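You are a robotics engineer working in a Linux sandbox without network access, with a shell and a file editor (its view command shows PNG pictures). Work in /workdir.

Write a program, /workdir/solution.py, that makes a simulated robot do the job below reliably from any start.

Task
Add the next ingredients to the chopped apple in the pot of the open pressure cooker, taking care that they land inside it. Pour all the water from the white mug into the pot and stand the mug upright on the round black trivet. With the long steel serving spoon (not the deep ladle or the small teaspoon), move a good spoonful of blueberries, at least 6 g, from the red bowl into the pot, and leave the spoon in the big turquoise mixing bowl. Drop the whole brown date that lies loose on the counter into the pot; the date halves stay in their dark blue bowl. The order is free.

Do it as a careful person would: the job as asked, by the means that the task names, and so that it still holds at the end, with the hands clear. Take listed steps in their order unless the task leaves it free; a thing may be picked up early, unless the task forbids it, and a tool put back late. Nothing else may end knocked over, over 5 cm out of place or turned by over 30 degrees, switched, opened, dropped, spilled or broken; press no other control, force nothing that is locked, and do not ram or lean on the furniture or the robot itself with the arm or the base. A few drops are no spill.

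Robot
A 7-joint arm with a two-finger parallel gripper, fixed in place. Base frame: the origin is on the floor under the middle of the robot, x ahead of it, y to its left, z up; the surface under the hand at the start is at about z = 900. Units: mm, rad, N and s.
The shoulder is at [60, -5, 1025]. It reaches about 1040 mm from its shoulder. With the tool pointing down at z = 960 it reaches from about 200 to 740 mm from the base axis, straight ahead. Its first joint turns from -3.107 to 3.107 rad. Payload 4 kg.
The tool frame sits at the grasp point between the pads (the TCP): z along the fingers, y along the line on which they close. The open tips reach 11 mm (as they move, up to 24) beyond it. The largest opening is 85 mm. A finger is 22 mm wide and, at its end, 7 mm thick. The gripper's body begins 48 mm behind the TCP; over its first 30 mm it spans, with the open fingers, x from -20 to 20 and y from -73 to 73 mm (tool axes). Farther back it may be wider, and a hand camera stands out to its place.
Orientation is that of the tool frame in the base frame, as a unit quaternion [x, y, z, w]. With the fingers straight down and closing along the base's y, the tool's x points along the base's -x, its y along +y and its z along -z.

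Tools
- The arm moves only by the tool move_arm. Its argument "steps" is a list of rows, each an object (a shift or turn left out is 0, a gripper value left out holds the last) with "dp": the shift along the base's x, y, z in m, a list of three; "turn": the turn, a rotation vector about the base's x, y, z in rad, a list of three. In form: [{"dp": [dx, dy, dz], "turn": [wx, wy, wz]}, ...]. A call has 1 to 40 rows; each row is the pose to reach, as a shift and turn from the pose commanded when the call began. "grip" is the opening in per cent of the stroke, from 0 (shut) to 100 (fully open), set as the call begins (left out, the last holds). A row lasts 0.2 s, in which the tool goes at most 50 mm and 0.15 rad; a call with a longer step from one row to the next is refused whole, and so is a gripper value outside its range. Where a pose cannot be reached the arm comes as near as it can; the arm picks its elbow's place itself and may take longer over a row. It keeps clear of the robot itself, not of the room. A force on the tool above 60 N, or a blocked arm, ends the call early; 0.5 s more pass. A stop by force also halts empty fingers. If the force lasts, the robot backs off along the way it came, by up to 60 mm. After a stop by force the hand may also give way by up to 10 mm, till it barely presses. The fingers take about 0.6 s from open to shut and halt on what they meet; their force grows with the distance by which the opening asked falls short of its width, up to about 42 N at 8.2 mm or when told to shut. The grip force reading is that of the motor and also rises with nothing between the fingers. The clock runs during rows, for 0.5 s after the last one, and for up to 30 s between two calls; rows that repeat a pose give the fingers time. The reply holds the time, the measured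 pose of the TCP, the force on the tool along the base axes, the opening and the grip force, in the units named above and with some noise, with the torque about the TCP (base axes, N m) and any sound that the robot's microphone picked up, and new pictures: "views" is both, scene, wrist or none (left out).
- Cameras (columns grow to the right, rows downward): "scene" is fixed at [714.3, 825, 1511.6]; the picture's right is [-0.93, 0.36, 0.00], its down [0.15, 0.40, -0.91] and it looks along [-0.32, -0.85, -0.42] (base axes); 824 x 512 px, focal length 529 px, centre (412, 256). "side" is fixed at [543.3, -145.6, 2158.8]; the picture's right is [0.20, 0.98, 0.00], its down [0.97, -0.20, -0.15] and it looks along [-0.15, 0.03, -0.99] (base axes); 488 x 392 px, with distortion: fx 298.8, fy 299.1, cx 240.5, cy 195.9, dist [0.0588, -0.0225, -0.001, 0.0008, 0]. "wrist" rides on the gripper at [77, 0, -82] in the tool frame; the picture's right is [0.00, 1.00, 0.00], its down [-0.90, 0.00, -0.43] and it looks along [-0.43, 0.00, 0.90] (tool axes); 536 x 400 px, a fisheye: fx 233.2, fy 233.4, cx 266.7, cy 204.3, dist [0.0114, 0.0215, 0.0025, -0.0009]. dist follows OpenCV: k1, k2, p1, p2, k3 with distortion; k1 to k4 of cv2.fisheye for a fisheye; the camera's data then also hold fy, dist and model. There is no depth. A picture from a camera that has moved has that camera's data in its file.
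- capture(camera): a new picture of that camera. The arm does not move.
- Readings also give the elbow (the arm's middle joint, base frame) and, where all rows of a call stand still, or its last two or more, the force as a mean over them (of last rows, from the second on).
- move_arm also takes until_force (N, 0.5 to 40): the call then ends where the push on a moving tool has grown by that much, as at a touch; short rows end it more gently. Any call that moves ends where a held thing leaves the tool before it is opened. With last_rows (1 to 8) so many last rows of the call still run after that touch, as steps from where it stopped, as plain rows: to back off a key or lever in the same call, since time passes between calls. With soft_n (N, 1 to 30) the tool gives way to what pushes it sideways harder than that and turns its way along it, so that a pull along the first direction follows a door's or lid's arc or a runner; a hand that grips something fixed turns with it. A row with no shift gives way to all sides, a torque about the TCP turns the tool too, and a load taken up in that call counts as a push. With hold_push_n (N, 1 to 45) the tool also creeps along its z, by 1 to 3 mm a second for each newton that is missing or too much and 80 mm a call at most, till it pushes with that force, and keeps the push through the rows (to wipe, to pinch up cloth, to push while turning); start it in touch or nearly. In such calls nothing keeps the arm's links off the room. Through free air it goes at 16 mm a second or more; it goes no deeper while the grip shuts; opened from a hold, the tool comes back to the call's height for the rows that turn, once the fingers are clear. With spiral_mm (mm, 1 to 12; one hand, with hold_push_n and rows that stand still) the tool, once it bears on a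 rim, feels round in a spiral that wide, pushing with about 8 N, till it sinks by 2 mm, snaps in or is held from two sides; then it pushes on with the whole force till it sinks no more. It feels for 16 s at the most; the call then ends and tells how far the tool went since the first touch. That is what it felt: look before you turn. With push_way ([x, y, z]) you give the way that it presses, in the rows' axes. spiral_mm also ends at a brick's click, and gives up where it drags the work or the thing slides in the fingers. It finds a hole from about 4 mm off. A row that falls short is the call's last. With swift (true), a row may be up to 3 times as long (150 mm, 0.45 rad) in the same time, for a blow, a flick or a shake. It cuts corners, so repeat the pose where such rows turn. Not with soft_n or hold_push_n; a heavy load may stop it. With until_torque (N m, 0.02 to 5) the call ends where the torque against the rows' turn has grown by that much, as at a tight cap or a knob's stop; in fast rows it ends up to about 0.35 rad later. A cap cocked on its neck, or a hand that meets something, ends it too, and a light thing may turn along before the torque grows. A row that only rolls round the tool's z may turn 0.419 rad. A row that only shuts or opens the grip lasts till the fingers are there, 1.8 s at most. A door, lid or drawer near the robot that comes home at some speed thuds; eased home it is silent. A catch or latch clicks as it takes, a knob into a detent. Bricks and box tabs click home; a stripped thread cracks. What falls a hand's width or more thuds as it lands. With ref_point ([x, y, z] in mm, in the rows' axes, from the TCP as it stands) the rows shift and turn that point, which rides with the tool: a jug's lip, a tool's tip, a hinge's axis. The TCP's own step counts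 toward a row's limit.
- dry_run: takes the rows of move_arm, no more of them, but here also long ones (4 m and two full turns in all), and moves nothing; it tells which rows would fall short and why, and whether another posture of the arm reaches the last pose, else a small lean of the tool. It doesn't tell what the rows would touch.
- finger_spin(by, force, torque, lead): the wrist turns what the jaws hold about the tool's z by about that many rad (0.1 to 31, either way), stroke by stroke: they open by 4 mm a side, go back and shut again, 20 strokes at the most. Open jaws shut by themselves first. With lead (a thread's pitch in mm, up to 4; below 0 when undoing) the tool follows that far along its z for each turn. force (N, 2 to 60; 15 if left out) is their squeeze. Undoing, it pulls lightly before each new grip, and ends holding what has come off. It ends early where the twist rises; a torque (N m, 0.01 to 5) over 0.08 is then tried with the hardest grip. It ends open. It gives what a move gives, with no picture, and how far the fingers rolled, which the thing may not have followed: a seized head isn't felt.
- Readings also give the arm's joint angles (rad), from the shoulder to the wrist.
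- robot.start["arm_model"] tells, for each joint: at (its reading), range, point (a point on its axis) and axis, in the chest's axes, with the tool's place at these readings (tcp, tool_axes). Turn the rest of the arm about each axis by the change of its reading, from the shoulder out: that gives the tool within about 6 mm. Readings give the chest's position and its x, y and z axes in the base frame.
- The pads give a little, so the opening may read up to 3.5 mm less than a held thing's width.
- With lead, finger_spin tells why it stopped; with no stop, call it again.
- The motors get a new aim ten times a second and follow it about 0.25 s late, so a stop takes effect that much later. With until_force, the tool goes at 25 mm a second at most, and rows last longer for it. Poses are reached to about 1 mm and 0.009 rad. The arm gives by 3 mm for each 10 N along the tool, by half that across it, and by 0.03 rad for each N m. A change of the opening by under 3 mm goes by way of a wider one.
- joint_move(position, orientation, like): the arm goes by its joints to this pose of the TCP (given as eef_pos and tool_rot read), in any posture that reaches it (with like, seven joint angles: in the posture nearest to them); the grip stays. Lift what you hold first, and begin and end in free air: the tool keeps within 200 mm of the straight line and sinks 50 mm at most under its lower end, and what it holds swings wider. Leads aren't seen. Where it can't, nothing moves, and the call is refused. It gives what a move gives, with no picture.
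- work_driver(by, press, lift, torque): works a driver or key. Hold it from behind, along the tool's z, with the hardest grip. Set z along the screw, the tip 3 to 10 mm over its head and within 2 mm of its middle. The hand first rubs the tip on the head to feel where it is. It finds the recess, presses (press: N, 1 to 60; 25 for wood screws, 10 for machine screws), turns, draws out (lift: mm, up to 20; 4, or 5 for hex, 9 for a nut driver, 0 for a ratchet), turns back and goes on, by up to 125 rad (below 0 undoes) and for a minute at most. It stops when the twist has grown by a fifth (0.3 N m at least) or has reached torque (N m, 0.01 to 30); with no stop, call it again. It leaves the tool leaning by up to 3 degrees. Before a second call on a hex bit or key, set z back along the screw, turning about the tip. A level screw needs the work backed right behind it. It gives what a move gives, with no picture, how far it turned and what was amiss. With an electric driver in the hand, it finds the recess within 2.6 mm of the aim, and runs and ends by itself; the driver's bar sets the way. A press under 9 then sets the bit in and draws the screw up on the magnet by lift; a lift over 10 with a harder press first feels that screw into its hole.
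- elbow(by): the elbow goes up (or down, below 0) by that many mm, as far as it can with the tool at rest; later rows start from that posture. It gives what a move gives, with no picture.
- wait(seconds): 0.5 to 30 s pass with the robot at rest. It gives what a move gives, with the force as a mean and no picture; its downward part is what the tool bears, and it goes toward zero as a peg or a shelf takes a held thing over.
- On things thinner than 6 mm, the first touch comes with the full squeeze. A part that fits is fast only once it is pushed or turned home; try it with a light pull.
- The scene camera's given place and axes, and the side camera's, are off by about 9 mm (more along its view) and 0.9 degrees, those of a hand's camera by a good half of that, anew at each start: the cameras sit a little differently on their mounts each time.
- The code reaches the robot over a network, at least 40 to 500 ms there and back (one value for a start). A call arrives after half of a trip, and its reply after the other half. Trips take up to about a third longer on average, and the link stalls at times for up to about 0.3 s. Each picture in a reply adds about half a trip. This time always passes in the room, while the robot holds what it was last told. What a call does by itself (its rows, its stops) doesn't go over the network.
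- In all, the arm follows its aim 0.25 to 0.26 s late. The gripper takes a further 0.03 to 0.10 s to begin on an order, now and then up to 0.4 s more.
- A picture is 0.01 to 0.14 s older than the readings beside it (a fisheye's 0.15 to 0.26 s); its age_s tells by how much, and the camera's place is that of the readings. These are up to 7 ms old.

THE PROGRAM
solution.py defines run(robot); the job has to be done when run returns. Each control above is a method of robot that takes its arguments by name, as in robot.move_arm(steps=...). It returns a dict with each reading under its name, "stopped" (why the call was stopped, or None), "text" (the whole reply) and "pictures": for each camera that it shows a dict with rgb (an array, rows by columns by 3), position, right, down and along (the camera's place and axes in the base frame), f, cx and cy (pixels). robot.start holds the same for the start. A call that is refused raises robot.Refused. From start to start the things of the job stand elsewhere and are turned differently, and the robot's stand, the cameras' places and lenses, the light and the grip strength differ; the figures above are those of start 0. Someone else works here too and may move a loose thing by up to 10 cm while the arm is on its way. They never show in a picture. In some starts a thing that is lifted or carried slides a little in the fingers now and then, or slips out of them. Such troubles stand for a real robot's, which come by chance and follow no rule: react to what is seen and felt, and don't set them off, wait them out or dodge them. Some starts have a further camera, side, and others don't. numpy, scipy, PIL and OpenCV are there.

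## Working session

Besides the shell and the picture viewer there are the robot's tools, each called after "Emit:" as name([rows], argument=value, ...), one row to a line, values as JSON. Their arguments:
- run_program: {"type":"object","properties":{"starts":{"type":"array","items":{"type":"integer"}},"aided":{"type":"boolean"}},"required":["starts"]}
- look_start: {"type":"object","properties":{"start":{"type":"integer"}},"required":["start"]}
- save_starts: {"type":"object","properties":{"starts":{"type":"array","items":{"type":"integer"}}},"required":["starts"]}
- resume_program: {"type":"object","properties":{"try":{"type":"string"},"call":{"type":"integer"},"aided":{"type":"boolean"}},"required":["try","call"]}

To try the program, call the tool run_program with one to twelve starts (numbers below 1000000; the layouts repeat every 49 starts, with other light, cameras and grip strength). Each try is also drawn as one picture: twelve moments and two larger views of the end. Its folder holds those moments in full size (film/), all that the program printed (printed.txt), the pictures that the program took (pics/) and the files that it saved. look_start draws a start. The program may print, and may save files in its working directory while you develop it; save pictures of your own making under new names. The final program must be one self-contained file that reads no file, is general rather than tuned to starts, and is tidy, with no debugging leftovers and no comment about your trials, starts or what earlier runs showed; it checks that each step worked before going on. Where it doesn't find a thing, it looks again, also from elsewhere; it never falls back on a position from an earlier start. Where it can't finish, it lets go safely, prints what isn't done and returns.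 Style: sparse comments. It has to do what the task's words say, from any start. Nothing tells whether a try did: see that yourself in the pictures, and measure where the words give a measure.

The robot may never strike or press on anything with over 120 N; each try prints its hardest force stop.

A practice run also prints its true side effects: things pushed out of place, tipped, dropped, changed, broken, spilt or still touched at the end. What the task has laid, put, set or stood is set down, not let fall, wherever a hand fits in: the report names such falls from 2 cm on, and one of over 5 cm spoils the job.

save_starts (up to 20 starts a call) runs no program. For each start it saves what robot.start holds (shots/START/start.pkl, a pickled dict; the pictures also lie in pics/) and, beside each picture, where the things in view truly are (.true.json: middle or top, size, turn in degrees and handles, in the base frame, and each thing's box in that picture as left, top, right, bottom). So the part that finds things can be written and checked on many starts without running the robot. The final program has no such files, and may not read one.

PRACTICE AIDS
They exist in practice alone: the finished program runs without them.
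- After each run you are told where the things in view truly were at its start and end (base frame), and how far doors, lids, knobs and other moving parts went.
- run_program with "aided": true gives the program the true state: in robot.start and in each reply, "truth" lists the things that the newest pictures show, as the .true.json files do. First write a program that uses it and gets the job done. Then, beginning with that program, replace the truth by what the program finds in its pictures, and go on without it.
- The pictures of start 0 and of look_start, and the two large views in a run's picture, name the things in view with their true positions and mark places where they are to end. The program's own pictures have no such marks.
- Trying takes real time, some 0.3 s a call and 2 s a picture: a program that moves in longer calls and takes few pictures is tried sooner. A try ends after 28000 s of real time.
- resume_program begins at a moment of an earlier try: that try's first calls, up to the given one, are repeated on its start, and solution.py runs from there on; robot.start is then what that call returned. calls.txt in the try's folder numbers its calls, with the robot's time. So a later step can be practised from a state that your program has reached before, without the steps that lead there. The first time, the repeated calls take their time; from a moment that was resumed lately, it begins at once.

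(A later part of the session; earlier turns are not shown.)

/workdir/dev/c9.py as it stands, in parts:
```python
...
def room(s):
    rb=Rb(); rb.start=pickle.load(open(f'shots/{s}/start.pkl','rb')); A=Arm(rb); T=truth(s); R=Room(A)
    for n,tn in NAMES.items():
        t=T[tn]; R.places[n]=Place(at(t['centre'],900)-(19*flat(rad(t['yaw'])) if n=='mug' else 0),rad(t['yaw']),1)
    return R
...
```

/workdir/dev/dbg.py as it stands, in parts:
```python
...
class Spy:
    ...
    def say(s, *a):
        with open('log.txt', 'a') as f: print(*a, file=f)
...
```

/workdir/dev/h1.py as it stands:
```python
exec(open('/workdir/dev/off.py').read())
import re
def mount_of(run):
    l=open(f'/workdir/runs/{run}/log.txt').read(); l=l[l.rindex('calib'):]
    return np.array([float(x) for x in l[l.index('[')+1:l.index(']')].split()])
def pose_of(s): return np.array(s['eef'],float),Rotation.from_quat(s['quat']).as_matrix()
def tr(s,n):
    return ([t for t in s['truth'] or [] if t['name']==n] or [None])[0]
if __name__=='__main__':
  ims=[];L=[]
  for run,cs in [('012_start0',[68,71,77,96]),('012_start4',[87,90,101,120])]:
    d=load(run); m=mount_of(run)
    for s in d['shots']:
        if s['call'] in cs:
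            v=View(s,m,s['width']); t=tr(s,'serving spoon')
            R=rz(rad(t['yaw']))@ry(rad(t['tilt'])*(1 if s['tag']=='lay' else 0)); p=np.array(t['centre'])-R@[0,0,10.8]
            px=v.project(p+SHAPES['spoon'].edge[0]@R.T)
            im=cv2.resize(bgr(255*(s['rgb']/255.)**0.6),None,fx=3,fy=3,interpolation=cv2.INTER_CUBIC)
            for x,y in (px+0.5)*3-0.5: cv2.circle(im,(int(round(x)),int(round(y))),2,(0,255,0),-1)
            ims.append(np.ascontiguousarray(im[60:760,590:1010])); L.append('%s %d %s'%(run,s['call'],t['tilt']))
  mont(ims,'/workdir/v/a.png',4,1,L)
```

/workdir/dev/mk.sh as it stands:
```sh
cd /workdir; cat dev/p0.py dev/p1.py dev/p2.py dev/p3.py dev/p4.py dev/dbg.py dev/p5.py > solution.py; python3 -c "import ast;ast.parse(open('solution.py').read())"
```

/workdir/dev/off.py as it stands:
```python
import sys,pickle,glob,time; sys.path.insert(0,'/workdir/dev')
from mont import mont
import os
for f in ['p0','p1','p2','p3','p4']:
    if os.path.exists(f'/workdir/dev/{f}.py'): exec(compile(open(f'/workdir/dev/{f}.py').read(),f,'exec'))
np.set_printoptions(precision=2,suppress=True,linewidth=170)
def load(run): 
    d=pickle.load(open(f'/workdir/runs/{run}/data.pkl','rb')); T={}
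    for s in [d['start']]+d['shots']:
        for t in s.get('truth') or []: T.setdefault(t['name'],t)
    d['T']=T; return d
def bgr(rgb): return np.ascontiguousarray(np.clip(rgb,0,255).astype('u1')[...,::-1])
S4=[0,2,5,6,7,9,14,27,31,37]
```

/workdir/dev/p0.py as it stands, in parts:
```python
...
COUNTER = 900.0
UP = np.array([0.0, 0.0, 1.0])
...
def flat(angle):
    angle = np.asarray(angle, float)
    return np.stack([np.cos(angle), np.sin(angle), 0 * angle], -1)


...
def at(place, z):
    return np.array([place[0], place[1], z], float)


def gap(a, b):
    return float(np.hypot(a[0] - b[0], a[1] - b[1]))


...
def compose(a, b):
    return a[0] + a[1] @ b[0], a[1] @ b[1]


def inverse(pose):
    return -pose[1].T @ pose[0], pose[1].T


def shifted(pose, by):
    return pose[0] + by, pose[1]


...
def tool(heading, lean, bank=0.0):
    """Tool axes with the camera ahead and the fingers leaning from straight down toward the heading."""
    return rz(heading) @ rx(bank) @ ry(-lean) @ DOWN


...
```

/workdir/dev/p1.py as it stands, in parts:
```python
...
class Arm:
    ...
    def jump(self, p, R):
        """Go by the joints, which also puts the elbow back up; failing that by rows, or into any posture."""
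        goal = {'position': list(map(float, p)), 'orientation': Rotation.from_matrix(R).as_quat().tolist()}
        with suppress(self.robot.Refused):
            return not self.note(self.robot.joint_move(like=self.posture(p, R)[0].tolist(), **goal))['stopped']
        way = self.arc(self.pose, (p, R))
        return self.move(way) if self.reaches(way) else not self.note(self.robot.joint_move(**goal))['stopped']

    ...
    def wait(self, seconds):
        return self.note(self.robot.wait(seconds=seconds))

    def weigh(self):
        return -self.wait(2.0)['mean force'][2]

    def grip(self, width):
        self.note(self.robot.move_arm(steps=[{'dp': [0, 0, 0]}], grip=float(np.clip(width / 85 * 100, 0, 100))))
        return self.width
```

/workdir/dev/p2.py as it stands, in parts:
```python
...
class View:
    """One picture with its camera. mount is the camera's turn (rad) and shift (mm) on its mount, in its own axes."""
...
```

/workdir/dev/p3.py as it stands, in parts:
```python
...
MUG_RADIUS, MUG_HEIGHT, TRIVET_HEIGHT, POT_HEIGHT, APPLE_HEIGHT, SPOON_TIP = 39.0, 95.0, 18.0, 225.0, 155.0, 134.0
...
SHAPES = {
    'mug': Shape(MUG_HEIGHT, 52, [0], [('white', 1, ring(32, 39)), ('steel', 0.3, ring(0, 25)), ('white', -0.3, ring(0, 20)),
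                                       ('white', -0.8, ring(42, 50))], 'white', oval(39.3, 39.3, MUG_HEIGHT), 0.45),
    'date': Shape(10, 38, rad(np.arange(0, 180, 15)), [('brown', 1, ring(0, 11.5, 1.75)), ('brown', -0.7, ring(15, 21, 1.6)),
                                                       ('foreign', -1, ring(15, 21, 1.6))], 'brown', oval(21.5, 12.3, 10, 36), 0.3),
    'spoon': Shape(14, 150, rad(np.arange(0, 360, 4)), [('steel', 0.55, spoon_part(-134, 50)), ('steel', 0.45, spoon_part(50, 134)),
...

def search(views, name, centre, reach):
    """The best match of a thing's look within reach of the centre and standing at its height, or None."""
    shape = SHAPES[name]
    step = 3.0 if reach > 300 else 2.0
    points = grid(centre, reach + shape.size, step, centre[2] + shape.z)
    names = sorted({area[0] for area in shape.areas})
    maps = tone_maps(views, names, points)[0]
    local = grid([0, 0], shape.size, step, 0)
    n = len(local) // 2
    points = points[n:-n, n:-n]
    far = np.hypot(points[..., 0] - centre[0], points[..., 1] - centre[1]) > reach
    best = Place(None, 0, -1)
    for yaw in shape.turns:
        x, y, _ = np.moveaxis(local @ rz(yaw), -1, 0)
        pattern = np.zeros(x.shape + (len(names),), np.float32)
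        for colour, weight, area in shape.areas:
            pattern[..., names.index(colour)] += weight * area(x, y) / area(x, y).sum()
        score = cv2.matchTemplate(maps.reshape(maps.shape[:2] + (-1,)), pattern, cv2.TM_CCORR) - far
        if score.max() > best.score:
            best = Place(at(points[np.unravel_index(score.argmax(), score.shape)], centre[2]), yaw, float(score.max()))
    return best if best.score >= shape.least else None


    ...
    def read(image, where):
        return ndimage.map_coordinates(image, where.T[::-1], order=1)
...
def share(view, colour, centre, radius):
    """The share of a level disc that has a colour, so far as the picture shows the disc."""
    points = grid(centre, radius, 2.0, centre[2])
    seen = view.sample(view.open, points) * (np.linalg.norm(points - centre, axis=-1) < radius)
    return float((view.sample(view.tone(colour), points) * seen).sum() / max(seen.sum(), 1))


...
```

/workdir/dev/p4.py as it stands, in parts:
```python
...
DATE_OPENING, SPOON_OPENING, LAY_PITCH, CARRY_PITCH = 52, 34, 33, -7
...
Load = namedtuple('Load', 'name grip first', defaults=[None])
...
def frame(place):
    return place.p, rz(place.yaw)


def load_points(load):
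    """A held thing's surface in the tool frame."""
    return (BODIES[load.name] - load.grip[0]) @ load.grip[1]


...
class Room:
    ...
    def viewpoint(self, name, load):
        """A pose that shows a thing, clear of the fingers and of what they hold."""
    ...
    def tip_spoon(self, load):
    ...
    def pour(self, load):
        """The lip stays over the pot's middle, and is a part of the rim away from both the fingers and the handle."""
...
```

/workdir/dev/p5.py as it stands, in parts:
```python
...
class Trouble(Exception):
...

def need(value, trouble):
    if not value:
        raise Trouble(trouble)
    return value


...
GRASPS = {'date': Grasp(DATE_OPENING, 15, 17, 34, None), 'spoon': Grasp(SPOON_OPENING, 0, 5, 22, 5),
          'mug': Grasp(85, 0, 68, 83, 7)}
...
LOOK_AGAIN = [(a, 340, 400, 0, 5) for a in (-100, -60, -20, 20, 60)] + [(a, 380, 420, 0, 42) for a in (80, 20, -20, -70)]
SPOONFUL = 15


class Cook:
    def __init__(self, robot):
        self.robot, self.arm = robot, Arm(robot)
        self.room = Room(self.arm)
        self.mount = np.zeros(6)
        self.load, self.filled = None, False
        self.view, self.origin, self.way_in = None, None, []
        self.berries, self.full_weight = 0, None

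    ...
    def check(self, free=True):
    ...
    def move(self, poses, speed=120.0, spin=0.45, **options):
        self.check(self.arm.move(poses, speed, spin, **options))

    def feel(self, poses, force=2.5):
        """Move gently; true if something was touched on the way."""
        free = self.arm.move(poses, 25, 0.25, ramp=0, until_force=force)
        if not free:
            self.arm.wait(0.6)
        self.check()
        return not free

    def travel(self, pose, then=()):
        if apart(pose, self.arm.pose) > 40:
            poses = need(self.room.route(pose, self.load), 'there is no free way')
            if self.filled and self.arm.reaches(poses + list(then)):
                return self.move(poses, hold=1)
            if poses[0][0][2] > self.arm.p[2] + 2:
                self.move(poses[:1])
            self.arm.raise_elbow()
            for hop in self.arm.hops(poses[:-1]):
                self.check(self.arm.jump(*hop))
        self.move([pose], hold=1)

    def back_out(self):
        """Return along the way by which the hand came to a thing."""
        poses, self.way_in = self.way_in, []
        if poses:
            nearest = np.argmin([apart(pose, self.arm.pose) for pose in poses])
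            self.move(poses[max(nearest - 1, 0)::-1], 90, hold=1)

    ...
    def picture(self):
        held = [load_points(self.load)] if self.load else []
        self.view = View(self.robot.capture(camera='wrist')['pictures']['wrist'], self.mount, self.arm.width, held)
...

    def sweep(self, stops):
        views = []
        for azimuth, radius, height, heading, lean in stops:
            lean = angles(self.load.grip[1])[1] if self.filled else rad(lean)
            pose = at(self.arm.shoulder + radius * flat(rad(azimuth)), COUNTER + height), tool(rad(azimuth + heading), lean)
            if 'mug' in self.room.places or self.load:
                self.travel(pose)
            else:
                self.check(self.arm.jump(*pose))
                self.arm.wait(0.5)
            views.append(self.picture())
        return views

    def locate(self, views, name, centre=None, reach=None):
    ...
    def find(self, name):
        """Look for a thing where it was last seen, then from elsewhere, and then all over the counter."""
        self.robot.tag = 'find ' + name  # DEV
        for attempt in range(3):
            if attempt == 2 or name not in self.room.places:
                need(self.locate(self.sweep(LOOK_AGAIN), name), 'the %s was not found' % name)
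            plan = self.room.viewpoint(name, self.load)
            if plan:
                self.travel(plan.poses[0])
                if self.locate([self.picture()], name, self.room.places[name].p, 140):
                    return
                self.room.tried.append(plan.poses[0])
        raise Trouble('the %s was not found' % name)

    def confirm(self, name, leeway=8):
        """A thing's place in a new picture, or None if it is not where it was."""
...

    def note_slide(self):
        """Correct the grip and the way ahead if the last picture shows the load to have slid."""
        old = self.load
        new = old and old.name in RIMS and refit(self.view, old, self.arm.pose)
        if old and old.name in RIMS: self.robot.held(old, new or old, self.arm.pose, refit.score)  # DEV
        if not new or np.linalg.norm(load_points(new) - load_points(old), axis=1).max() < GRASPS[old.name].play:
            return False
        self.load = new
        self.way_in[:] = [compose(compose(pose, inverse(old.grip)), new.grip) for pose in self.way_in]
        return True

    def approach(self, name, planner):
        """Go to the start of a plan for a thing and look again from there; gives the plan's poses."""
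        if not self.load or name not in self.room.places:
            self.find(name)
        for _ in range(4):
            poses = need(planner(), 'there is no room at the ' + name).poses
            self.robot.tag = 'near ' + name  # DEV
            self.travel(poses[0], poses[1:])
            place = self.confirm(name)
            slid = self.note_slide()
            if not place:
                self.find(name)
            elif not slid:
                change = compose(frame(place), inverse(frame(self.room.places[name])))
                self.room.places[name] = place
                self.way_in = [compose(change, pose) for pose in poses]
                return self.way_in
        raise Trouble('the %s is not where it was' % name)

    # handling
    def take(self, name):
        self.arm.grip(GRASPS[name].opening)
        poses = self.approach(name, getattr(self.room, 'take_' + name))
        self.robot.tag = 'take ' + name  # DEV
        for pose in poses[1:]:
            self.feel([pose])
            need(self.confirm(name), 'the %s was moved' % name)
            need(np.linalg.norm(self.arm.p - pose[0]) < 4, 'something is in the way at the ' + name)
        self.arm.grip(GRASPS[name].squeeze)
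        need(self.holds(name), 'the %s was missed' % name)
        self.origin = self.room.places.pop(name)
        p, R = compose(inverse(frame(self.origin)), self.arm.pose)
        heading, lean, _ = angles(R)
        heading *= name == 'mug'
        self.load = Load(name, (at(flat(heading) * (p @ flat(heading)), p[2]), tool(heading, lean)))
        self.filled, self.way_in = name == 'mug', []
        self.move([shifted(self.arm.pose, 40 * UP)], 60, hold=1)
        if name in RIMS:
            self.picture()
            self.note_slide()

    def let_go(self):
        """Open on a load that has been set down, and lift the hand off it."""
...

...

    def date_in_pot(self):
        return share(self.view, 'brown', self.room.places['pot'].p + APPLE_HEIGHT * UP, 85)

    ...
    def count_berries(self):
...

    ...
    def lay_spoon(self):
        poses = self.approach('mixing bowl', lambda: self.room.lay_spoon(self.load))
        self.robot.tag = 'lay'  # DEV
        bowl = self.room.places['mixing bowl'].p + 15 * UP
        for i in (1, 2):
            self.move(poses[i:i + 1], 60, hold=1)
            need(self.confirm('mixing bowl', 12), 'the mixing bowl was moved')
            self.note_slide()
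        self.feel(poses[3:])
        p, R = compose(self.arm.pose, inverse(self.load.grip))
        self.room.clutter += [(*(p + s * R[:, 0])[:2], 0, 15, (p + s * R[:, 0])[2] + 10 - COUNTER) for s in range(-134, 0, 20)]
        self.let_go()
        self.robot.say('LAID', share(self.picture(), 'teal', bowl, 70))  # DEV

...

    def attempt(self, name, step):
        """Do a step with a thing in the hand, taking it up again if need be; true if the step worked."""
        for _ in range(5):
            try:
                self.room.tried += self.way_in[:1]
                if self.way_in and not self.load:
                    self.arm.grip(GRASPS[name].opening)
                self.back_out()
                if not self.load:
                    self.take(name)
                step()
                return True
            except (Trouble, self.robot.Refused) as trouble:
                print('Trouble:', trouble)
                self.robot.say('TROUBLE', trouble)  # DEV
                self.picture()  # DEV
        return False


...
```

```bash
cd /workdir; python3 - <<'E'
def sub(old, new, path='dev/p5.py'):
    s=open(path).read(); assert s.count(old)==1, (s.count(old), old); open(path,'w').write(s.replace(old,new))
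sub('''def need(value, trouble):
    if not value:
        raise Trouble(trouble)
''','''class NoWay(Trouble):
    pass


def need(value, trouble, kind=Trouble):
    if not value:
        raise kind(trouble)
''')
sub("SPOONFUL = 15\n","# berries to move; one weighs about half a gram\nSPOONFUL = 16\n")
sub("self.berries, self.full_weight = 0, None","self.on_spoon, self.in_pot, self.full_weight = 0, 0, None")
sub("'there is no free way')","'there is no free way', NoWay)")
sub('''            if 'mug' in self.room.places or self.load:
                self.travel(pose)
            else:
                self.check(self.arm.jump(*pose))
                self.arm.wait(0.5)
            views.append(self.picture())
        return views
''','''            with suppress(NoWay):
                if self.room.places:
                    self.travel(pose)
                else:
                    self.check(self.arm.jump(*pose))
                    self.arm.wait(0.5)
                views.append(self.picture())
        return views or [self.picture()]
''')
sub('''            plan = self.room.viewpoint(name, self.load)
            if plan:
                self.travel(plan.poses[0])
                if self.locate([self.picture()], name, self.room.places[name].p, 140):
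                    return
                self.room.tried.append(plan.poses[0])
''','''            with suppress(NoWay):
                pose = need(self.room.viewpoint(name, self.load), 'there is no viewpoint', NoWay).poses[0]
                self.room.tried.append(pose)
                self.travel(pose)
                if self.locate([self.picture()], name, self.room.places[name].p, 140):
                    self.room.tried.pop()
                    return
''')
sub('''        """Correct the grip and the way ahead if the last picture shows the load to have slid."""''',
    '''        """Correct the grip and the way ahead if the last picture shows the load to have slid; gives how far it has."""''')
sub('''        if not new or np.linalg.norm(load_points(new) - load_points(old), axis=1).max() < GRASPS[old.name].play:
            return False
        self.load = new
        self.way_in[:] = [compose(compose(pose, inverse(old.grip)), new.grip) for pose in self.way_in]
        return True
''','''        slide = np.linalg.norm(load_points(new) - load_points(old), axis=1).max() if new else 0
        if new and slide > GRASPS[old.name].play:
            self.load = new
            self.way_in[:] = [compose(compose(pose, inverse(old.grip)), new.grip) for pose in self.way_in]
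        return slide
''')
sub('''            place = self.confirm(name)
            slid = self.note_slide()
            if not place:
                self.find(name)
            elif not slid:
                change = compose(frame(place), inverse(frame(self.room.places[name])))
                self.room.places[name] = place
                self.way_in = [compose(change, pose) for pose in poses]
                return self.way_in
''','''            place = self.confirm(name)
            if place:
                change = compose(frame(place), inverse(frame(self.room.places[name])))
                self.room.places[name] = place
                self.way_in = [compose(change, pose) for pose in poses]
            if self.note_slide() < 25 and place:
                return self.way_in
            self.way_in = []
            if not place:
                self.find(name)
''')
sub('''        self.load = Load(name, (at(flat(heading) * (p @ flat(heading)), p[2]), tool(heading, lean)))
''','''        grip = at(flat(heading) * (p @ flat(heading)), p[2]), tool(heading, lean)
        self.load = Load(name, grip, grip)
''')
s=open('dev/p5.py').read()
a=s.index("    def date_in_pot(self):"); b=s.index("    def attempt(self")
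s=s[:a]+'''    def brown_in_pot(self):
        return share(self.view, 'brown', self.room.places['pot'].p + APPLE_HEIGHT * UP, 85)

    def drop_date(self):
        poses = self.approach('pot', lambda: self.room.drop_date(self.load))
        self.robot.tag = 'drop'  # DEV
        before = self.brown_in_pot()
        if self.arm.move(poses[1:], 120, 0.45, hold=1):
            self.arm.grip(DATE_OPENING)
        else:
            need(self.arm.wait(0.6)['width'] < GRASPS['date'].least, 'the arm was stopped')
        self.load = None
        self.back_out()
        self.picture()
        self.robot.say('DATE', before, self.brown_in_pot())  # DEV
        if self.brown_in_pot() < before + 0.008:
            need(not self.locate(self.sweep(LOOK_AGAIN), 'date'), 'the date missed the pot')
            print('The date does not show among the apple, but it is not on the counter.')

    def berries_on_spoon(self):
        self.picture()
        self.note_slide()
        count = count_berries(self.view, compose(self.arm.pose, inverse(self.load.grip)))
        self.robot.say('COUNT', count)  # DEV
        return count

    def scoop(self):
        poses = self.approach('red bowl', lambda: self.room.scoop(self.load))
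        self.robot.tag = 'scoop'  # DEV
        for i in (1, 2):
            self.move(poses[1:3] if i == 1 else poses[3:4], 80, hold=1)
            need(self.confirm('red bowl', 12), 'the red bowl was moved')
        self.feel(poses[4:5])
        self.move(poses[5:], 45, 0.4, hold=1)
        self.filled, self.way_in = True, []
        self.robot.tag = 'count'  # DEV
        self.on_spoon = self.berries_on_spoon()

    def spoon_berries(self):
        for _ in range(3):
            if not self.filled or self.in_pot + self.on_spoon < SPOONFUL:
                self.scoop()
        for _ in range(3):
            poses = self.approach('pot', lambda: self.room.tip_spoon(self.load))
            self.robot.tag = 'tip'  # DEV
            self.move(poses[1:3], 80)
            self.move(poses[3:], 80, 0.35, hold=4)
            self.back_out()
            left = self.berries_on_spoon()
            self.in_pot, self.on_spoon = self.in_pot + self.on_spoon - left, left
            if not left:
                break
        self.filled = False
        need(self.in_pot >= SPOONFUL, 'too few berries are in the pot')

    def lay_spoon(self):
        poses = self.approach('mixing bowl', lambda: self.room.lay_spoon(self.load))
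        self.robot.tag = 'lay'  # DEV
        for i in (1, 2):
            self.move(poses[i:i + 1], 60, hold=1)
            need(self.confirm('mixing bowl', 12), 'the mixing bowl was moved')
            self.note_slide()
        self.feel(poses[3:])
        p, R = compose(self.arm.pose, inverse(self.load.grip))
        self.room.clutter += [(*(p + s * R[:, 0])[:2], 0, 15, (p + s * R[:, 0])[2] + 10 - COUNTER) for s in range(-134, 0, 20)]
        self.let_go()
        bare = share(self.picture(), 'teal', self.room.places['mixing bowl'].p + 15 * UP, 70)
        self.robot.say('LAID', bare)  # DEV
        need(0.5 < bare < 0.95, 'the spoon is not in the mixing bowl')

    def pour_water(self):
        poses = self.approach('pot', lambda: self.room.pour(self.load))
        self.robot.tag = 'pour'  # DEV
        self.full_weight = self.full_weight or self.arm.weigh()
        self.move(poses[1:3], 80, 0.3)
        self.move(poses[3:8], 80, 0.18)
        self.move(poses[8:], 80, 0.3)
        self.arm.wait(7)
        self.picture()  # DEV
        self.back_out()
        weight = self.arm.weigh()
        self.robot.say('WEIGHT', self.full_weight, weight)  # DEV
        need(weight < self.full_weight - 0.5, 'the mug has not become lighter')
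        self.filled = False

    def stand_mug(self):
        poses = self.approach('trivet', lambda: self.room.stand_mug(self.load))
        self.robot.tag = 'stand'  # DEV
        self.move(poses[1:3], 100, hold=1)
        self.picture()
        self.note_slide()
        need(self.feel([shifted(poses[-1], -15 * UP)], 3), 'the mug did not meet the trivet')
        self.picture()  # DEV
        self.let_go()
        if not self.locate([self.picture()], 'trivet', self.room.places['trivet'].p, 140):
            self.find('trivet')
        top = self.room.places['trivet'].p + TRIVET_HEIGHT * UP
        mug = self.locate([self.view], 'mug', top, 140)
        need(mug and gap(mug.p, top) < 45, 'the mug does not stand on the trivet')

'''+s[b:]
s=s.replace('''        for i in (1, 2):
            self.move(poses[1:3] if i == 1 else poses[3:4], 80, hold=1)
''','''        for part in (poses[1:3], poses[3:4]):
            self.move(part, 80, hold=1)
''')
open('dev/p5.py','w').write(s)
E
sh dev/mk.sh
cat > dev/d2.py <<'E'
exec(open('/workdir/dev/h1.py').read().split("if __name__")[0])
for n in SHAPES: SHAPES[n]=SHAPES[n]._replace(least=-1)
for run in sys.argv[1:]:
    d=load(run)
    for s in d['shots']:
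        if s['tag'] in('stand','near trivet'):
            v=View(s,s['mount'],s['width'],[load_points(Load('mug',s['grip']))] if s.get('load') else [])
            c=s['places']['trivet'][0]; b=search([v],'trivet',c,140); print(run,s['call'],s['tag'],'trivet %.2f off %.0f'%(b.score,gap(b.p,c)), 'iron %.2f'%share(v,'iron',c+15*UP,190))
    s=[s for s in d['shots'] if s['tag']=='lay'][-1]; c=s['places']['mixing bowl'][0]
    print('teal',[round(share(View(q,s['mount'],q['width']),'teal',c+15*UP,70),2) for q in d['shots'][:11]+[s]])
E
python3 dev/d2.py 014_start3 014_start8
```

```text
014_start3 140 near trivet trivet 0.94 off 0 iron 0.25
014_start3 142 stand trivet 0.12 off 140 iron 0.13
014_start3 144 stand trivet 0.12 off 140 iron 0.11
014_start3 149 stand trivet 0.81 off 0 iron 0.29
teal [0.0, 0.0, 0.0, 0.98, 0.97, 0.86, 0.0, 0.0, 0.71, 0.04, 0.0, 0.81]
014_start8 137 near trivet trivet 0.51 off 0 iron 0.15
014_start8 139 stand trivet 0.10 off 140 iron 0.13
014_start8 141 stand trivet 0.10 off 140 iron 0.14
014_start8 146 stand trivet 0.66 off 2 iron 0.29
teal [0.0, 0.0, 0.0, 0.98, 0.96, 0.85, 0.0, 0.0, 0.71, 0.0, 0.0, 0.82]
```

```bash
cd /workdir; python3 - <<'E'
def sub(old, new, path='dev/p5.py'):
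    s=open(path).read(); assert s.count(old)==1, (s.count(old), old); open(path,'w').write(s.replace(old,new))
sub("def search(views, name, centre, reach):","def search(views, name, centre, reach, least=None):",'dev/p3.py')
sub("return best if best.score >= shape.least else None","return best if best.score >= (least or shape.least) else None",'dev/p3.py')
sub("0.5 < bare < 0.95","0.5 < bare < 0.93")
sub('''        self.picture()  # DEV
        self.let_go()
        if not self.locate([self.picture()], 'trivet', self.room.places['trivet'].p, 140):
''','''        middle = self.room.places['trivet'].p
        showing = search([self.picture()], 'trivet', middle, 120, 0.25)
        need(not showing or gap(showing.p, middle) < 35, 'the trivet was moved')
        self.let_go()
        if not self.locate([self.picture()], 'trivet', middle, 140):
''')
E
sh dev/mk.sh
```

```text
(no output)
```

Emit:
run_program(starts=[1,2,5,10,11,13], aided=true)

```text
start 1: the program ran to its end; ended at 313 s after 157 calls; force stops 0; side effects: none; picture: runs/017_start1/film.png
truly, at the start (base frame, mm): mug middle [445.0, -428.0, 947.0], turned 40.0 degrees; inner pot middle [782.0, -150.0, 1056.0], turned -57.0 degrees; trivet middle [390.0, -30.0, 909.0], turned -90.0 degrees; serving spoon middle [248.0, -292.0, 911.0], turned 92.0 degrees; blueberry bowl middle [518.0, 322.0, 928.0], turned 60.0 degrees; mixing bowl middle [280.0, 140.0, 943.0], turned -90.0 degrees; date middle [341.0, -174.0, 910.0], turned 162.0 degrees; pressure key middle [659.0, -186.0, 1053.0], slid to -0.0 (shut 0.0, open 2.0); steam key middle [659.0, -186.0, 1032.0], slid to -0.0 (shut 0.0, open 2.0); spatula middle [567.0, -35.0, 927.0], turned 64.0 degrees; stop key middle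 [659.0, -186.0, 1004.0], slid to -0.0 (shut 0.0, open 2.0); apple piece middle [715.0, -126.0, 1047.0], turned -58.0 degrees; apple piece middle [741.0, -105.0, 1031.0], turned -137.0 degrees; apple piece middle [735.0, -176.0, 1057.0], turned 129.0 degrees; apple piece middle [752.0, -95.0, 1050.0], turned -147.0 degrees; minutes dial middle [669.0, -225.0, 976.0], turned to 0.0 degrees (shut 0.0, open 270.0)
truly, at the end (base frame, mm): mug middle [401.0, -11.0, 965.0], turned 54.0 degrees; inner pot middle [782.0, -150.0, 1056.0], turned -57.0 degrees; trivet middle [390.0, -30.0, 909.0], turned -90.0 degrees; serving spoon middle [211.0, 136.0, 970.0], turned 3.0 degrees; blueberry bowl middle [518.0, 322.0, 928.0], turned 60.0 degrees; mixing bowl middle [280.0, 140.0, 943.0], turned -90.0 degrees; date middle [808.0, -154.0, 1057.0], turned -169.0 degrees; spatula middle [567.0, -35.0, 927.0], turned 64.0 degrees; pressure key middle [659.0, -186.0, 1053.0], slid to -0.0 (shut 0.0, open 2.0); steam key middle [659.0, -186.0, 1032.0], slid to -0.0 (shut 0.0, open 2.0); stop key middle [659.0, -186.0, 1004.0], slid to -0.0 (shut 0.0, open 2.0); apple piece middle [715.0, -126.0, 1047.0], turned -58.0 degrees; minutes dial middle [669.0, -225.0, 976.0], turned to 0.0 degrees (shut 0.0, open 270.0); date bowl middle [643.0, 92.0, 919.0], turned -90.0 degrees; date half middle [653.0, 73.0, 912.0], turned 0.0 degrees; simmer key middle [701.0, -249.0, 1053.0], slid to -0.0 (shut 0.0, open 2.0)
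truly, parts that move: pressure key slides from 0 (shut) to 2 (open) mm: -0 at the start, -0 to -0 on the way, -0 at the end; steam key slides from 0 (shut) to 2 (open) mm: -0 at the start, -0 to -0 on the way, -0 at the end; stop key slides from 0 (shut) to 2 (open) mm: -0 at the start, -0 to -0 on the way, -0 at the end; minutes dial turns from 0 (shut) to 270 (open) degrees: 0 at the start, 0 to 0 on the way, 0 at the end; simmer key slides from 0 (shut) to 2 (open) mm: -0 at the start, -0 to -0 on the way, -0 at the end; warm key slides from 0 (shut) to 2 (open) mm: -0 at the start, -0 to -0 on the way, -0 at the end; start key slides from 0 (shut) to 2 (open) mm: -0 at the start, -0 to -0 on the way, -0 at the end; dial turns from 0 (shut) to 355 (open) degrees: 0 at the start, 0 to 0 on the way, 0 at the end
All done.

start 2: the program ran to its end; ended at 373 s after 177 calls; force stops 0; side effects: date broken; picture: runs/017_start2/film.png
truly, at the start (base frame, mm): mug middle [469.0, -568.0, 947.0], turned -56.0 degrees; inner pot middle [832.0, -150.0, 1056.0], turned -57.0 degrees; trivet middle [440.0, -30.0, 909.0], turned -90.0 degrees; serving spoon middle [266.0, -263.0, 911.0], turned -90.0 degrees; blueberry bowl middle [530.0, 190.0, 928.0], turned -90.0 degrees; mixing bowl middle [330.0, 140.0, 943.0], turned -90.0 degrees; date middle [313.0, -77.0, 910.0], turned -88.0 degrees; pressure key middle [709.0, -186.0, 1053.0], slid to -0.0 (shut 0.0, open 2.0); spatula middle [617.0, -35.0, 927.0], turned 64.0 degrees; steam key middle [709.0, -186.0, 1032.0], slid to -0.0 (shut 0.0, open 2.0); stop key middle [709.0, -186.0, 1004.0], slid to -0.0 (shut 0.0, open 2.0); apple piece middle [765.0, -126.0, 1047.0], turned -58.0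 degrees; apple piece middle [767.0, -178.0, 1040.0], turned 76.0 degrees; minutes dial middle [719.0, -225.0, 976.0], turned to 0.0 degrees (shut 0.0, open 270.0); simmer key middle [751.0, -249.0, 1053.0], slid to -0.0 (shut 0.0, open 2.0); apple piece middle [785.0, -176.0, 1057.0], turned 129.0 degrees
truly, at the end (base frame, mm): mug middle [440.0, -21.0, 965.0], turned 49.0 degrees; inner pot middle [832.0, -150.0, 1056.0], turned -57.0 degrees; trivet middle [440.0, -30.0, 909.0], turned -90.0 degrees; serving spoon middle [264.0, 126.0, 970.0], turned 13.0 degrees; blueberry bowl middle [530.0, 190.0, 928.0], turned -90.0 degrees; mixing bowl middle [330.0, 140.0, 943.0], turned -90.0 degrees; date middle [863.0, -159.0, 1056.0], turned -39.0 degrees; spatula middle [617.0, -35.0, 927.0], turned 64.0 degrees; pressure key middle [709.0, -186.0, 1053.0], slid to -0.0 (shut 0.0, open 2.0); steam key middle [709.0, -186.0, 1032.0], slid to -0.0 (shut 0.0, open 2.0); stop key middle [709.0, -186.0, 1004.0], slid to -0.0 (shut 0.0, open 2.0); apple piece middle [765.0, -126.0, 1047.0], turned -58.0 degrees; minutes dial middle [719.0, -225.0, 976.0], turned to 0.0 degrees (shut 0.0, open 270.0); apple piece middle [767.0, -178.0, 1039.0], turned 75.0 degrees; date bowl middle [693.0, 92.0, 919.0], turned -90.0 degrees; date half middle [703.0, 73.0, 912.0], turned 0.0 degrees
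truly, parts that move: pressure key slides from 0 (shut) to 2 (open) mm: -0 at the start, -0 to -0 on the way, -0 at the end; steam key slides from 0 (shut) to 2 (open) mm: -0 at the start, -0 to -0 on the way, -0 at the end; stop key slides from 0 (shut) to 2 (open) mm: -0 at the start, -0 to -0 on the way, -0 at the end; minutes dial turns from 0 (shut) to 270 (open) degrees: 0 at the start, 0 to 0 on the way, 0 at the end; simmer key slides from 0 (shut) to 2 (open) mm: -0 at the start, -0 to -0 on the way, -0 at the end; dial turns from 0 (shut) to 355 (open) degrees: 0 at the start, 0 to 0 on the way, 0 at the end; warm key slides from 0 (shut) to 2 (open) mm: -0 at the start, -0 to -0 on the way, -0 at the end
Trouble: the arm was stopped
All done.

start 5: the program ran to its end; ended at 372 s after 182 calls; force stops 0; side effects: none; picture: runs/017_start5/film.png
truly, at the start (base frame, mm): mug middle [513.0, -266.0, 947.0], turned -47.0 degrees; inner pot middle [832.0, -100.0, 1056.0], turned -57.0 degrees; trivet middle [440.0, 20.0, 909.0], turned -90.0 degrees; serving spoon middle [337.0, -279.0, 911.0], turned 99.0 degrees; blueberry bowl middle [530.0, 240.0, 928.0], turned -90.0 degrees; mixing bowl middle [330.0, 190.0, 943.0], turned -90.0 degrees; date middle [287.0, -5.0, 910.0], turned -15.0 degrees; spatula middle [617.0, 15.0, 927.0], turned 64.0 degrees; pressure key middle [709.0, -136.0, 1053.0], slid to -0.0 (shut 0.0, open 2.0); steam key middle [709.0, -136.0, 1032.0], slid to -0.0 (shut 0.0, open 2.0); stop key middle [709.0, -136.0, 1004.0], slid to -0.0 (shut 0.0, open 2.0); apple piece middle [765.0, -76.0, 1047.0], turned -58.0 degrees; minutes dial middle [719.0, -175.0, 976.0], turned to 0.0 degrees (shut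 0.0, open 270.0); apple piece middle [767.0, -128.0, 1040.0], turned 76.0 degrees; date bowl middle [693.0, 142.0, 919.0], turned -90.0 degrees; simmer key middle [751.0, -199.0, 1053.0], slid to -0.0 (shut 0.0, open 2.0)
truly, at the end (base frame, mm): mug middle [447.0, 39.0, 965.0], turned 74.0 degrees; inner pot middle [832.0, -100.0, 1056.0], turned -57.0 degrees; trivet middle [440.0, 20.0, 909.0], turned -90.0 degrees; serving spoon middle [272.0, 148.0, 971.0], turned 35.0 degrees; blueberry bowl middle [530.0, 240.0, 928.0], turned -90.0 degrees; mixing bowl middle [330.0, 190.0, 943.0], turned -90.0 degrees; date middle [850.0, -89.0, 1050.0], turned 21.0 degrees; spatula middle [617.0, 15.0, 927.0], turned 64.0 degrees; pressure key middle [709.0, -136.0, 1053.0], slid to -0.0 (shut 0.0, open 2.0); steam key middle [709.0, -136.0, 1032.0], slid to -0.0 (shut 0.0, open 2.0); stop key middle [709.0, -136.0, 1004.0], slid to -0.0 (shut 0.0, open 2.0); apple piece middle [765.0, -76.0, 1047.0], turned -58.0 degrees; minutes dial middle [719.0, -175.0, 976.0], turned to 0.0 degrees (shut 0.0, open 270.0); apple piece middle [767.0, -128.0, 1039.0], turned 75.0 degrees; date bowl middle [693.0, 142.0, 919.0], turned -90.0 degrees; date half middle [703.0, 123.0, 912.0], turned 0.0 degrees
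truly, parts that move: pressure key slides from 0 (shut) to 2 (open) mm: -0 at the start, -0 to -0 on the way, -0 at the end; steam key slides from 0 (shut) to 2 (open) mm: -0 at the start, -0 to -0 on the way, -0 at the end; stop key slides from 0 (shut) to 2 (open) mm: -0 at the start, -0 to -0 on the way, -0 at the end; minutes dial turns from 0 (shut) to 270 (open) degrees: 0 at the start, 0 to 0 on the way, 0 at the end; simmer key slides from 0 (shut) to 2 (open) mm: -0 at the start, -0 to -0 on the way, -0 at the end; warm key slides from 0 (shut) to 2 (open) mm: -0 at the start, -0 to -0 on the way, -0 at the end; dial turns from 0 (shut) to 355 (open) degrees: 0 at the start, 0 to 0 on the way, 0 at the end; start key slides from 0 (shut) to 2 (open) mm: -0 at the start, -0 to -0 on the way, -0 at the end
Trouble: the spoon slipped out
All done.

start 10: the program ran to its end; ended at 383 s after 186 calls; force stops 0; side effects: date broken; picture: runs/017_start10/film.png
truly, at the start (base frame, mm): mug middle [405.0, -560.0, 947.0], turned -38.0 degrees; inner pot middle [832.0, -200.0, 1056.0], turned -57.0 degrees; trivet middle [440.0, -80.0, 909.0], turned -90.0 degrees; serving spoon middle [405.0, -393.0, 911.0], turned -168.0 degrees; blueberry bowl middle [530.0, 140.0, 928.0], turned -90.0 degrees; mixing bowl middle [330.0, 90.0, 943.0], turned -90.0 degrees; date middle [286.0, -228.0, 910.0], turned -61.0 degrees; spatula middle [617.0, -85.0, 927.0], turned 64.0 degrees; date bowl middle [693.0, 42.0, 919.0], turned -90.0 degrees; date half middle [703.0, 57.0, 912.0], turned 26.0 degrees; date half middle [703.0, 23.0, 912.0], turned 0.0 degrees; apple piece middle [765.0, -176.0, 1047.0], turned -58.0 degrees; pressure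 key middle [709.0, -236.0, 1053.0], slid to -0.0 (shut 0.0, open 2.0); apple piece middle [802.0, -145.0, 1050.0], turned -147.0 degrees; apple piece middle [791.0, -155.0, 1031.0], turned -137.0 degrees; steam key middle [709.0, -236.0, 1032.0], slid to -0.0 (shut 0.0, open 2.0)
truly, at the end (base frame, mm): mug middle [458.0, -67.0, 965.0], turned 33.0 degrees; inner pot middle [832.0, -200.0, 1056.0], turned -57.0 degrees; trivet middle [440.0, -80.0, 909.0], turned -90.0 degrees; serving spoon middle [252.0, 106.0, 973.0], turned -12.0 degrees; blueberry bowl middle [530.0, 140.0, 928.0], turned -90.0 degrees; mixing bowl middle [330.0, 90.0, 943.0], turned -90.0 degrees; date middle [853.0, -188.0, 1053.0], turned 0.0 degrees; spatula middle [617.0, -85.0, 927.0], turned 64.0 degrees; pressure key middle [709.0, -236.0, 1053.0], slid to -0.0 (shut 0.0, open 2.0); steam key middle [709.0, -236.0, 1032.0], slid to -0.0 (shut 0.0, open 2.0); stop key middle [709.0, -236.0, 1004.0], slid to -0.0 (shut 0.0, open 2.0); apple piece middle [765.0, -176.0, 1047.0], turned -58.0 degrees; date bowl middle [693.0, 42.0, 919.0], turned -90.0 degrees; minutes dial middle [719.0, -275.0, 976.0], turned to 0.0 degrees (shut 0.0, open 270.0); date half middle [703.0, 23.0, 912.0], turned 0.0 degrees; apple piece middle [772.0, -194.0, 1025.0], turned -108.0 degrees
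truly, parts that move: pressure key slides from 0 (shut) to 2 (open) mm: -0 at the start, -0 to -0 on the way, -0 at the end; steam key slides from 0 (shut) to 2 (open) mm: -0 at the start, -0 to -0 on the way, -0 at the end; stop key slides from 0 (shut) to 2 (open) mm: -0 at the start, -0 to -0 on the way, -0 at the end; dial turns from 0 (shut) to 355 (open) degrees: 0 at the start, 0 to 0 on the way, 0 at the end; minutes dial turns from 0 (shut) to 270 (open) degrees: 0 at the start, 0 to 0 on the way, 0 at the end; simmer key slides from 0 (shut) to 2 (open) mm: -0 at the start, -0 to -0 on the way, -0 at the end; warm key slides from 0 (shut) to 2 (open) mm: -0 at the start, -0 to -0 on the way, -0 at the end; start key slides from 0 (shut) to 2 (open) mm: -0 at the start, -0 to -0 on the way, -0 at the end
Trouble: the mug slipped out
All done.

start 11: the program ran to its end; ended at 334 s after 149 calls; force stops 0; side effects: none; picture: runs/017_start11/film.png
truly, at the start (base frame, mm): mug middle [402.0, -451.0, 947.0], turned -101.0 degrees; inner pot middle [782.0, -150.0, 1056.0], turned -57.0 degrees; trivet middle [390.0, -30.0, 909.0], turned -90.0 degrees; serving spoon middle [270.0, -250.0, 911.0], turned -90.0 degrees; blueberry bowl middle [480.0, 190.0, 928.0], turned -90.0 degrees; mixing bowl middle [280.0, 140.0, 943.0], turned -90.0 degrees; date middle [443.0, -204.0, 910.0], turned 112.0 degrees; pressure key middle [659.0, -186.0, 1053.0], slid to -0.0 (shut 0.0, open 2.0); steam key middle [659.0, -186.0, 1032.0], slid to -0.0 (shut 0.0, open 2.0); stop key middle [659.0, -186.0, 1004.0], slid to -0.0 (shut 0.0, open 2.0); spatula middle [567.0, -35.0, 927.0], turned 64.0 degrees; apple piece middle [715.0,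 -126.0, 1047.0], turned -58.0 degrees; apple piece middle [717.0, -178.0, 1040.0], turned 76.0 degrees; apple piece middle [722.0, -144.0, 1025.0], turned -108.0 degrees; apple piece middle [735.0, -176.0, 1057.0], turned 129.0 degrees; minutes dial middle [669.0, -225.0, 976.0], turned to 0.0 degrees (shut 0.0, open 270.0)
truly, at the end (base frame, mm): mug middle [399.0, -14.0, 965.0], turned 55.0 degrees; inner pot middle [782.0, -150.0, 1056.0], turned -57.0 degrees; trivet middle [390.0, -30.0, 909.0], turned -90.0 degrees; serving spoon middle [210.0, 138.0, 971.0], turned 3.0 degrees; blueberry bowl middle [480.0, 190.0, 928.0], turned -90.0 degrees; mixing bowl middle [280.0, 140.0, 943.0], turned -90.0 degrees; date middle [801.0, -137.0, 1050.0], turned 28.0 degrees; spatula middle [567.0, -35.0, 927.0], turned 64.0 degrees; pressure key middle [659.0, -186.0, 1053.0], slid to -0.0 (shut 0.0, open 2.0); steam key middle [659.0, -186.0, 1032.0], slid to -0.0 (shut 0.0, open 2.0); stop key middle [659.0, -186.0, 1004.0], slid to -0.0 (shut 0.0, open 2.0); apple piece middle [715.0, -126.0, 1047.0], turned -58.0 degrees; minutes dial middle [669.0, -225.0, 976.0], turned to 0.0 degrees (shut 0.0, open 270.0); apple piece middle [722.0, -144.0, 1025.0], turned -107.0 degrees; apple piece middle [717.0, -178.0, 1040.0], turned 75.0 degrees; date bowl middle [643.0, 92.0, 919.0], turned -90.0 degrees
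truly, parts that move: pressure key slides from 0 (shut) to 2 (open) mm: -0 at the start, -0 to -0 on the way, -0 at the end; steam key slides from 0 (shut) to 2 (open) mm: -0 at the start, -0 to -0 on the way, -0 at the end; stop key slides from 0 (shut) to 2 (open) mm: -0 at the start, -0 to -0 on the way, -0 at the end; minutes dial turns from 0 (shut) to 270 (open) degrees: 0 at the start, 0 to 0 on the way, 0 at the end; simmer key slides from 0 (shut) to 2 (open) mm: -0 at the start, -0 to -0 on the way, -0 at the end; warm key slides from 0 (shut) to 2 (open) mm: -0 at the start, -0 to -0 on the way, -0 at the end; start key slides from 0 (shut) to 2 (open) mm: -0 at the start, -0 to -0 on the way, -0 at the end; dial turns from 0 (shut) to 355 (open) degrees: 0 at the start, 0 to 0 on the way, 0 at the end
All done.

start 13: the program ran to its end; ended at 321 s after 148 calls; force stops 0; side effects: date broken; picture: runs/017_start13/film.png
truly, at the start (base frame, mm): mug middle [439.0, -329.0, 947.0], turned -180.0 degrees; inner pot middle [782.0, -200.0, 1056.0], turned -57.0 degrees; trivet middle [390.0, -80.0, 909.0], turned -90.0 degrees; serving spoon middle [267.0, -394.0, 911.0], turned -86.0 degrees; blueberry bowl middle [480.0, 140.0, 928.0], turned -90.0 degrees; mixing bowl middle [280.0, 90.0, 943.0], turned -90.0 degrees; date middle [347.0, -448.0, 910.0], turned -88.0 degrees; spatula middle [567.0, -85.0, 927.0], turned 64.0 degrees; date bowl middle [643.0, 42.0, 919.0], turned -90.0 degrees; date half middle [653.0, 57.0, 912.0], turned 26.0 degrees; date half middle [653.0, 23.0, 912.0], turned 0.0 degrees; pressure key middle [659.0, -236.0, 1053.0], slid to -0.0 (shut 0.0, open 2.0); steam key middle [659.0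, -236.0, 1032.0], slid to -0.0 (shut 0.0, open 2.0); apple piece middle [715.0, -176.0, 1047.0], turned -58.0 degrees; stop key middle [659.0, -236.0, 1004.0], slid to -0.0 (shut 0.0, open 2.0); apple piece middle [752.0, -145.0, 1050.0], turned -147.0 degrees
truly, at the end (base frame, mm): mug middle [376.0, -93.0, 965.0], turned -134.0 degrees; inner pot middle [782.0, -200.0, 1056.0], turned -57.0 degrees; trivet middle [390.0, -80.0, 909.0], turned -90.0 degrees; serving spoon middle [211.0, 100.0, 970.0], turned -9.0 degrees; blueberry bowl middle [480.0, 140.0, 928.0], turned -90.0 degrees; mixing bowl middle [280.0, 90.0, 943.0], turned -90.0 degrees; date middle [816.0, -197.0, 1050.0], turned -93.0 degrees; spatula middle [567.0, -85.0, 927.0], turned 64.0 degrees; pressure key middle [659.0, -236.0, 1053.0], slid to -0.0 (shut 0.0, open 2.0); steam key middle [659.0, -236.0, 1032.0], slid to -0.0 (shut 0.0, open 2.0); stop key middle [659.0, -236.0, 1004.0], slid to -0.0 (shut 0.0, open 2.0); apple piece middle [715.0, -176.0, 1047.0], turned -58.0 degrees; minutes dial middle [669.0, -275.0, 976.0], turned to 0.0 degrees (shut 0.0, open 270.0); date bowl middle [643.0, 42.0, 919.0], turned -90.0 degrees; date half middle [653.0, 23.0, 912.0], turned 0.0 degrees; simmer key middle [701.0, -299.0, 1053.0], slid to -0.0 (shut 0.0, open 2.0)
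truly, parts that move: pressure key slides from 0 (shut) to 2 (open) mm: -0 at the start, -0 to -0 on the way, -0 at the end; steam key slides from 0 (shut) to 2 (open) mm: -0 at the start, -0 to -0 on the way, -0 at the end; stop key slides from 0 (shut) to 2 (open) mm: -0 at the start, -0 to -0 on the way, -0 at the end; simmer key slides from 0 (shut) to 2 (open) mm: -0 at the start, -0 to -0 on the way, -0 at the end; warm key slides from 0 (shut) to 2 (open) mm: -0 at the start, -0 to -0 on the way, -0 at the end; minutes dial turns from 0 (shut) to 270 (open) degrees: 0 at the start, 0 to 0 on the way, 0 at the end; start key slides from 0 (shut) to 2 (open) mm: -0 at the start, -0 to -0 on the way, -0 at the end; dial turns from 0 (shut) to 355 (open) degrees: 0 at the start, 0 to 0 on the way, 0 at the end
All done.
```

```bash
cd /workdir; for s in 1 2 5 10 11 13; do echo "== $s"; awk '/take date/{f=1} f{print} /^DATE/{exit}' runs/017_start$s/log.txt | grep -v SEEN | sed -E 's/, /,/g; s/ q\[[^]]*\]//; s/ M\[[^]]*\]//; s/ b-?0 / /' | awk '{n=split($0,a," "); print}' | grep -v "join" | cut -c1-150; done
```

```text
== 1
  #45 move t93 p[339.1,-175.1,926.0] h-19 l-0 F[0.4,0.1,-0.8] w52.4 f0.0 
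  #47 move t95 p[339.1,-174.9,926.1] h-19 l-0 F[0.3,-0.2,0.1] w22.8 f15.6 
  #48 move t97 p[338.4,-174.2,966.3] h-19 l-0 F[-0.9,0.5,0.5] w22.8 f15.9 
  #49 move t98 p[338.2,-174.0,1036.7] h-19 l-0 F[0.0,-0.2,-0.5] w22.8 f15.6 
  #52 move t103 p[662.6,-126.1,1257.7] h-12 l35 F[-0.3,0.3,-0.7] w21.9 f13.8 
  #54 move t106 p[772.7,-150.0,1148.0] h-12 l35 F[-0.7,-0.2,0.1] w21.9 f14.2 
  #55 move t107 p[772.7,-149.9,1148.1] h-12 l35 F[0.1,0.3,0.6] w52.2 f0.1 
  #56 move t110 p[664.5,-125.2,1255.9] h-12 l35 F[-0.6,0.1,0.7] w52.2 f0.0 
DATE 0.030600128695368767 0.0449250154197216
== 2
  #46 move t109 p[314.2,-78.0,926.2] h61 l-0 F[0.9,-0.2,0.4] w51.7 f0.1 
  #48 move t111 p[314.3,-78.0,926.7] h61 l-0 F[0.7,-0.3,0.2] w21.6 f15.9 
  #49 move t113 p[314.0,-78.1,966.6] h61 l-0 F[0.9,0.2,-0.2] w19.5 f17.0 
  #50 move t115 p[312.8,-77.9,1036.7] h61 l-0 F[0.0,-0.2,0.1] w19.5 f17.0 
  #54 move t124 p[714.5,-127.1,1257.1] h-11 l35 F[-0.9,0.4,0.1] w19.5 f17.1 
  #56 move t128 p[823.7,-149.0,1146.7] h-11 l35 F[0.5,0.9,-0.2] w19.5 f17.2 
  #57 move t129 p[823.5,-149.0,1147.0] h-11 l35 F[0.6,0.1,0.1] w52.5 f0.0 
  #58 move t132 p[714.7,-128.2,1257.7] h-11 l35 F[-0.5,-0.1,-0.2] w52.5 f0.0 
DATE 0.030020490288734436 0.050296809524297714
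== 5
  #45 move t98 p[287.6,-3.5,925.5] h-11 l-0 F[-0.1,0.0,0.2] w52.0 f0.1 
  #47 move t100 p[287.5,-3.4,926.5] h-11 l-0 F[0.6,0.8,0.0] w20.4 f20.4 
  #48 move t102 p[287.1,-3.8,965.4] h-11 l-0 F[0.5,-0.3,0.2] w20.4 f20.4 
  #49 move t104 p[287.6,-4.3,1038.3] h-11 l-0 F[-0.5,-0.3,-0.1] w19.8 f17.7 
  #53 move t112 p[714.4,-84.1,1256.9] h-7 l35 F[1.0,0.3,1.0] w19.6 f16.8 
  #55 move t115 p[822.9,-99.2,1146.8] h-7 l35 F[-0.1,-0.1,0.0] w19.6 f17.0 
  #56 move t116 p[822.7,-99.3,1147.1] h-7 l35 F[-1.5,1.1,0.5] w52.3 f0.0 
  #57 move t119 p[713.2,-84.5,1258.8] h-7 l35 F[0.2,0.0,0.2] w52.3 f0.1 
DATE 0.029428407549858093 0.04856596887111664
== 10
  #45 move t97 p[286.8,-227.6,926.5] h-60 l0 F[0.7,0.1,0.0] w52.2 f0.1 
  #47 move t99 p[286.8,-227.8,927.5] h-60 l0 F[-0.4,-0.3,0.1] w19.5 f17.6 
  #48 move t101 p[286.4,-228.3,968.3] h-60 l0 F[-0.6,-1.2,0.1] w19.5 f17.0 
  #49 move t103 p[286.5,-227.4,1035.1] h-60 l0 F[0.4,-0.6,0.0] w19.5 f17.5 
  #53 move t111 p[713.4,-168.8,1257.3] h-15 l35 F[0.6,0.7,0.3] w19.1 f17.2 
  #55 move t114 p[822.8,-198.2,1147.3] h-15 l35 F[0.1,1.1,-0.4] w19.1 f17.3 
  #56 move t115 p[822.7,-198.0,1147.5] h-15 l35 F[0.4,-0.8,0.3] w52.2 f0.0 
  #57 move t118 p[716.2,-169.8,1256.3] h-14 l35 F[-0.1,0.6,-0.8] w52.2 f0.1 
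DATE 0.02914012409746647 0.047433238476514816
== 11
  #45 move t104 p[442.5,-204.2,926.3] h-68 l-0 F[-0.1,-0.9,0.1] w51.7 f0.1 
  #47 move t106 p[442.5,-204.4,926.6] h-68 l0 F[0.0,-0.9,-0.8] w22.5 f12.7 
  #48 move t108 p[442.1,-205.2,965.7] h-68 l0 F[0.6,0.0,0.0] w22.5 f13.7 
  #49 move t110 p[443.2,-205.0,1037.7] h-68 l0 F[0.4,0.1,-0.7] w22.5 f12.6 
  #52 move t116 p[663.0,-125.7,1257.4] h-12 l35 F[-0.1,0.1,0.6] w22.5 f13.3 
  #54 move t119 p[773.2,-148.5,1147.8] h-12 l35 F[-0.4,0.7,-0.3] w22.5 f13.5 
  #55 move t121 p[773.2,-148.5,1148.0] h-12 l35 F[0.3,0.7,-0.1] w52.0 f0.1 
  #56 move t124 p[664.5,-126.2,1256.2] h-12 l35 F[0.3,0.9,-0.6] w52.0 f0.0 
DATE 0.02903536707162857 0.0656653493642807
== 13
  #45 move t101 p[346.3,-450.0,926.8] h-85 l-0 F[0.1,0.4,-0.6] w52.0 f0.1 
  #47 move t103 p[346.4,-449.9,926.9] h-85 l-0 F[-0.7,0.5,0.9] w20.2 f18.3 
  #48 move t106 p[345.8,-450.7,966.9] h-85 l-0 F[0.2,-0.1,0.3] w20.2 f18.0 
  #49 move t107 p[346.3,-450.2,1035.7] h-85 l-0 F[-0.3,-0.7,-0.2] w20.2 f17.4 
  #51 move t112 p[667.8,-169.5,1257.5] h-16 l35 F[0.8,0.5,0.0] w20.2 f17.6 
  #53 move t115 p[774.3,-198.6,1147.6] h-16 l35 F[0.3,-0.2,-0.1] w20.2 f17.9 
  #54 move t116 p[774.3,-198.5,1147.5] h-16 l35 F[-0.2,-0.8,0.6] w52.1 f0.1 
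  #55 move t119 p[666.0,-169.1,1255.7] h-16 l35 F[0.1,0.7,-0.1] w52.1 f0.0 
DATE 0.028841521590948105 0.050589390099048615
```

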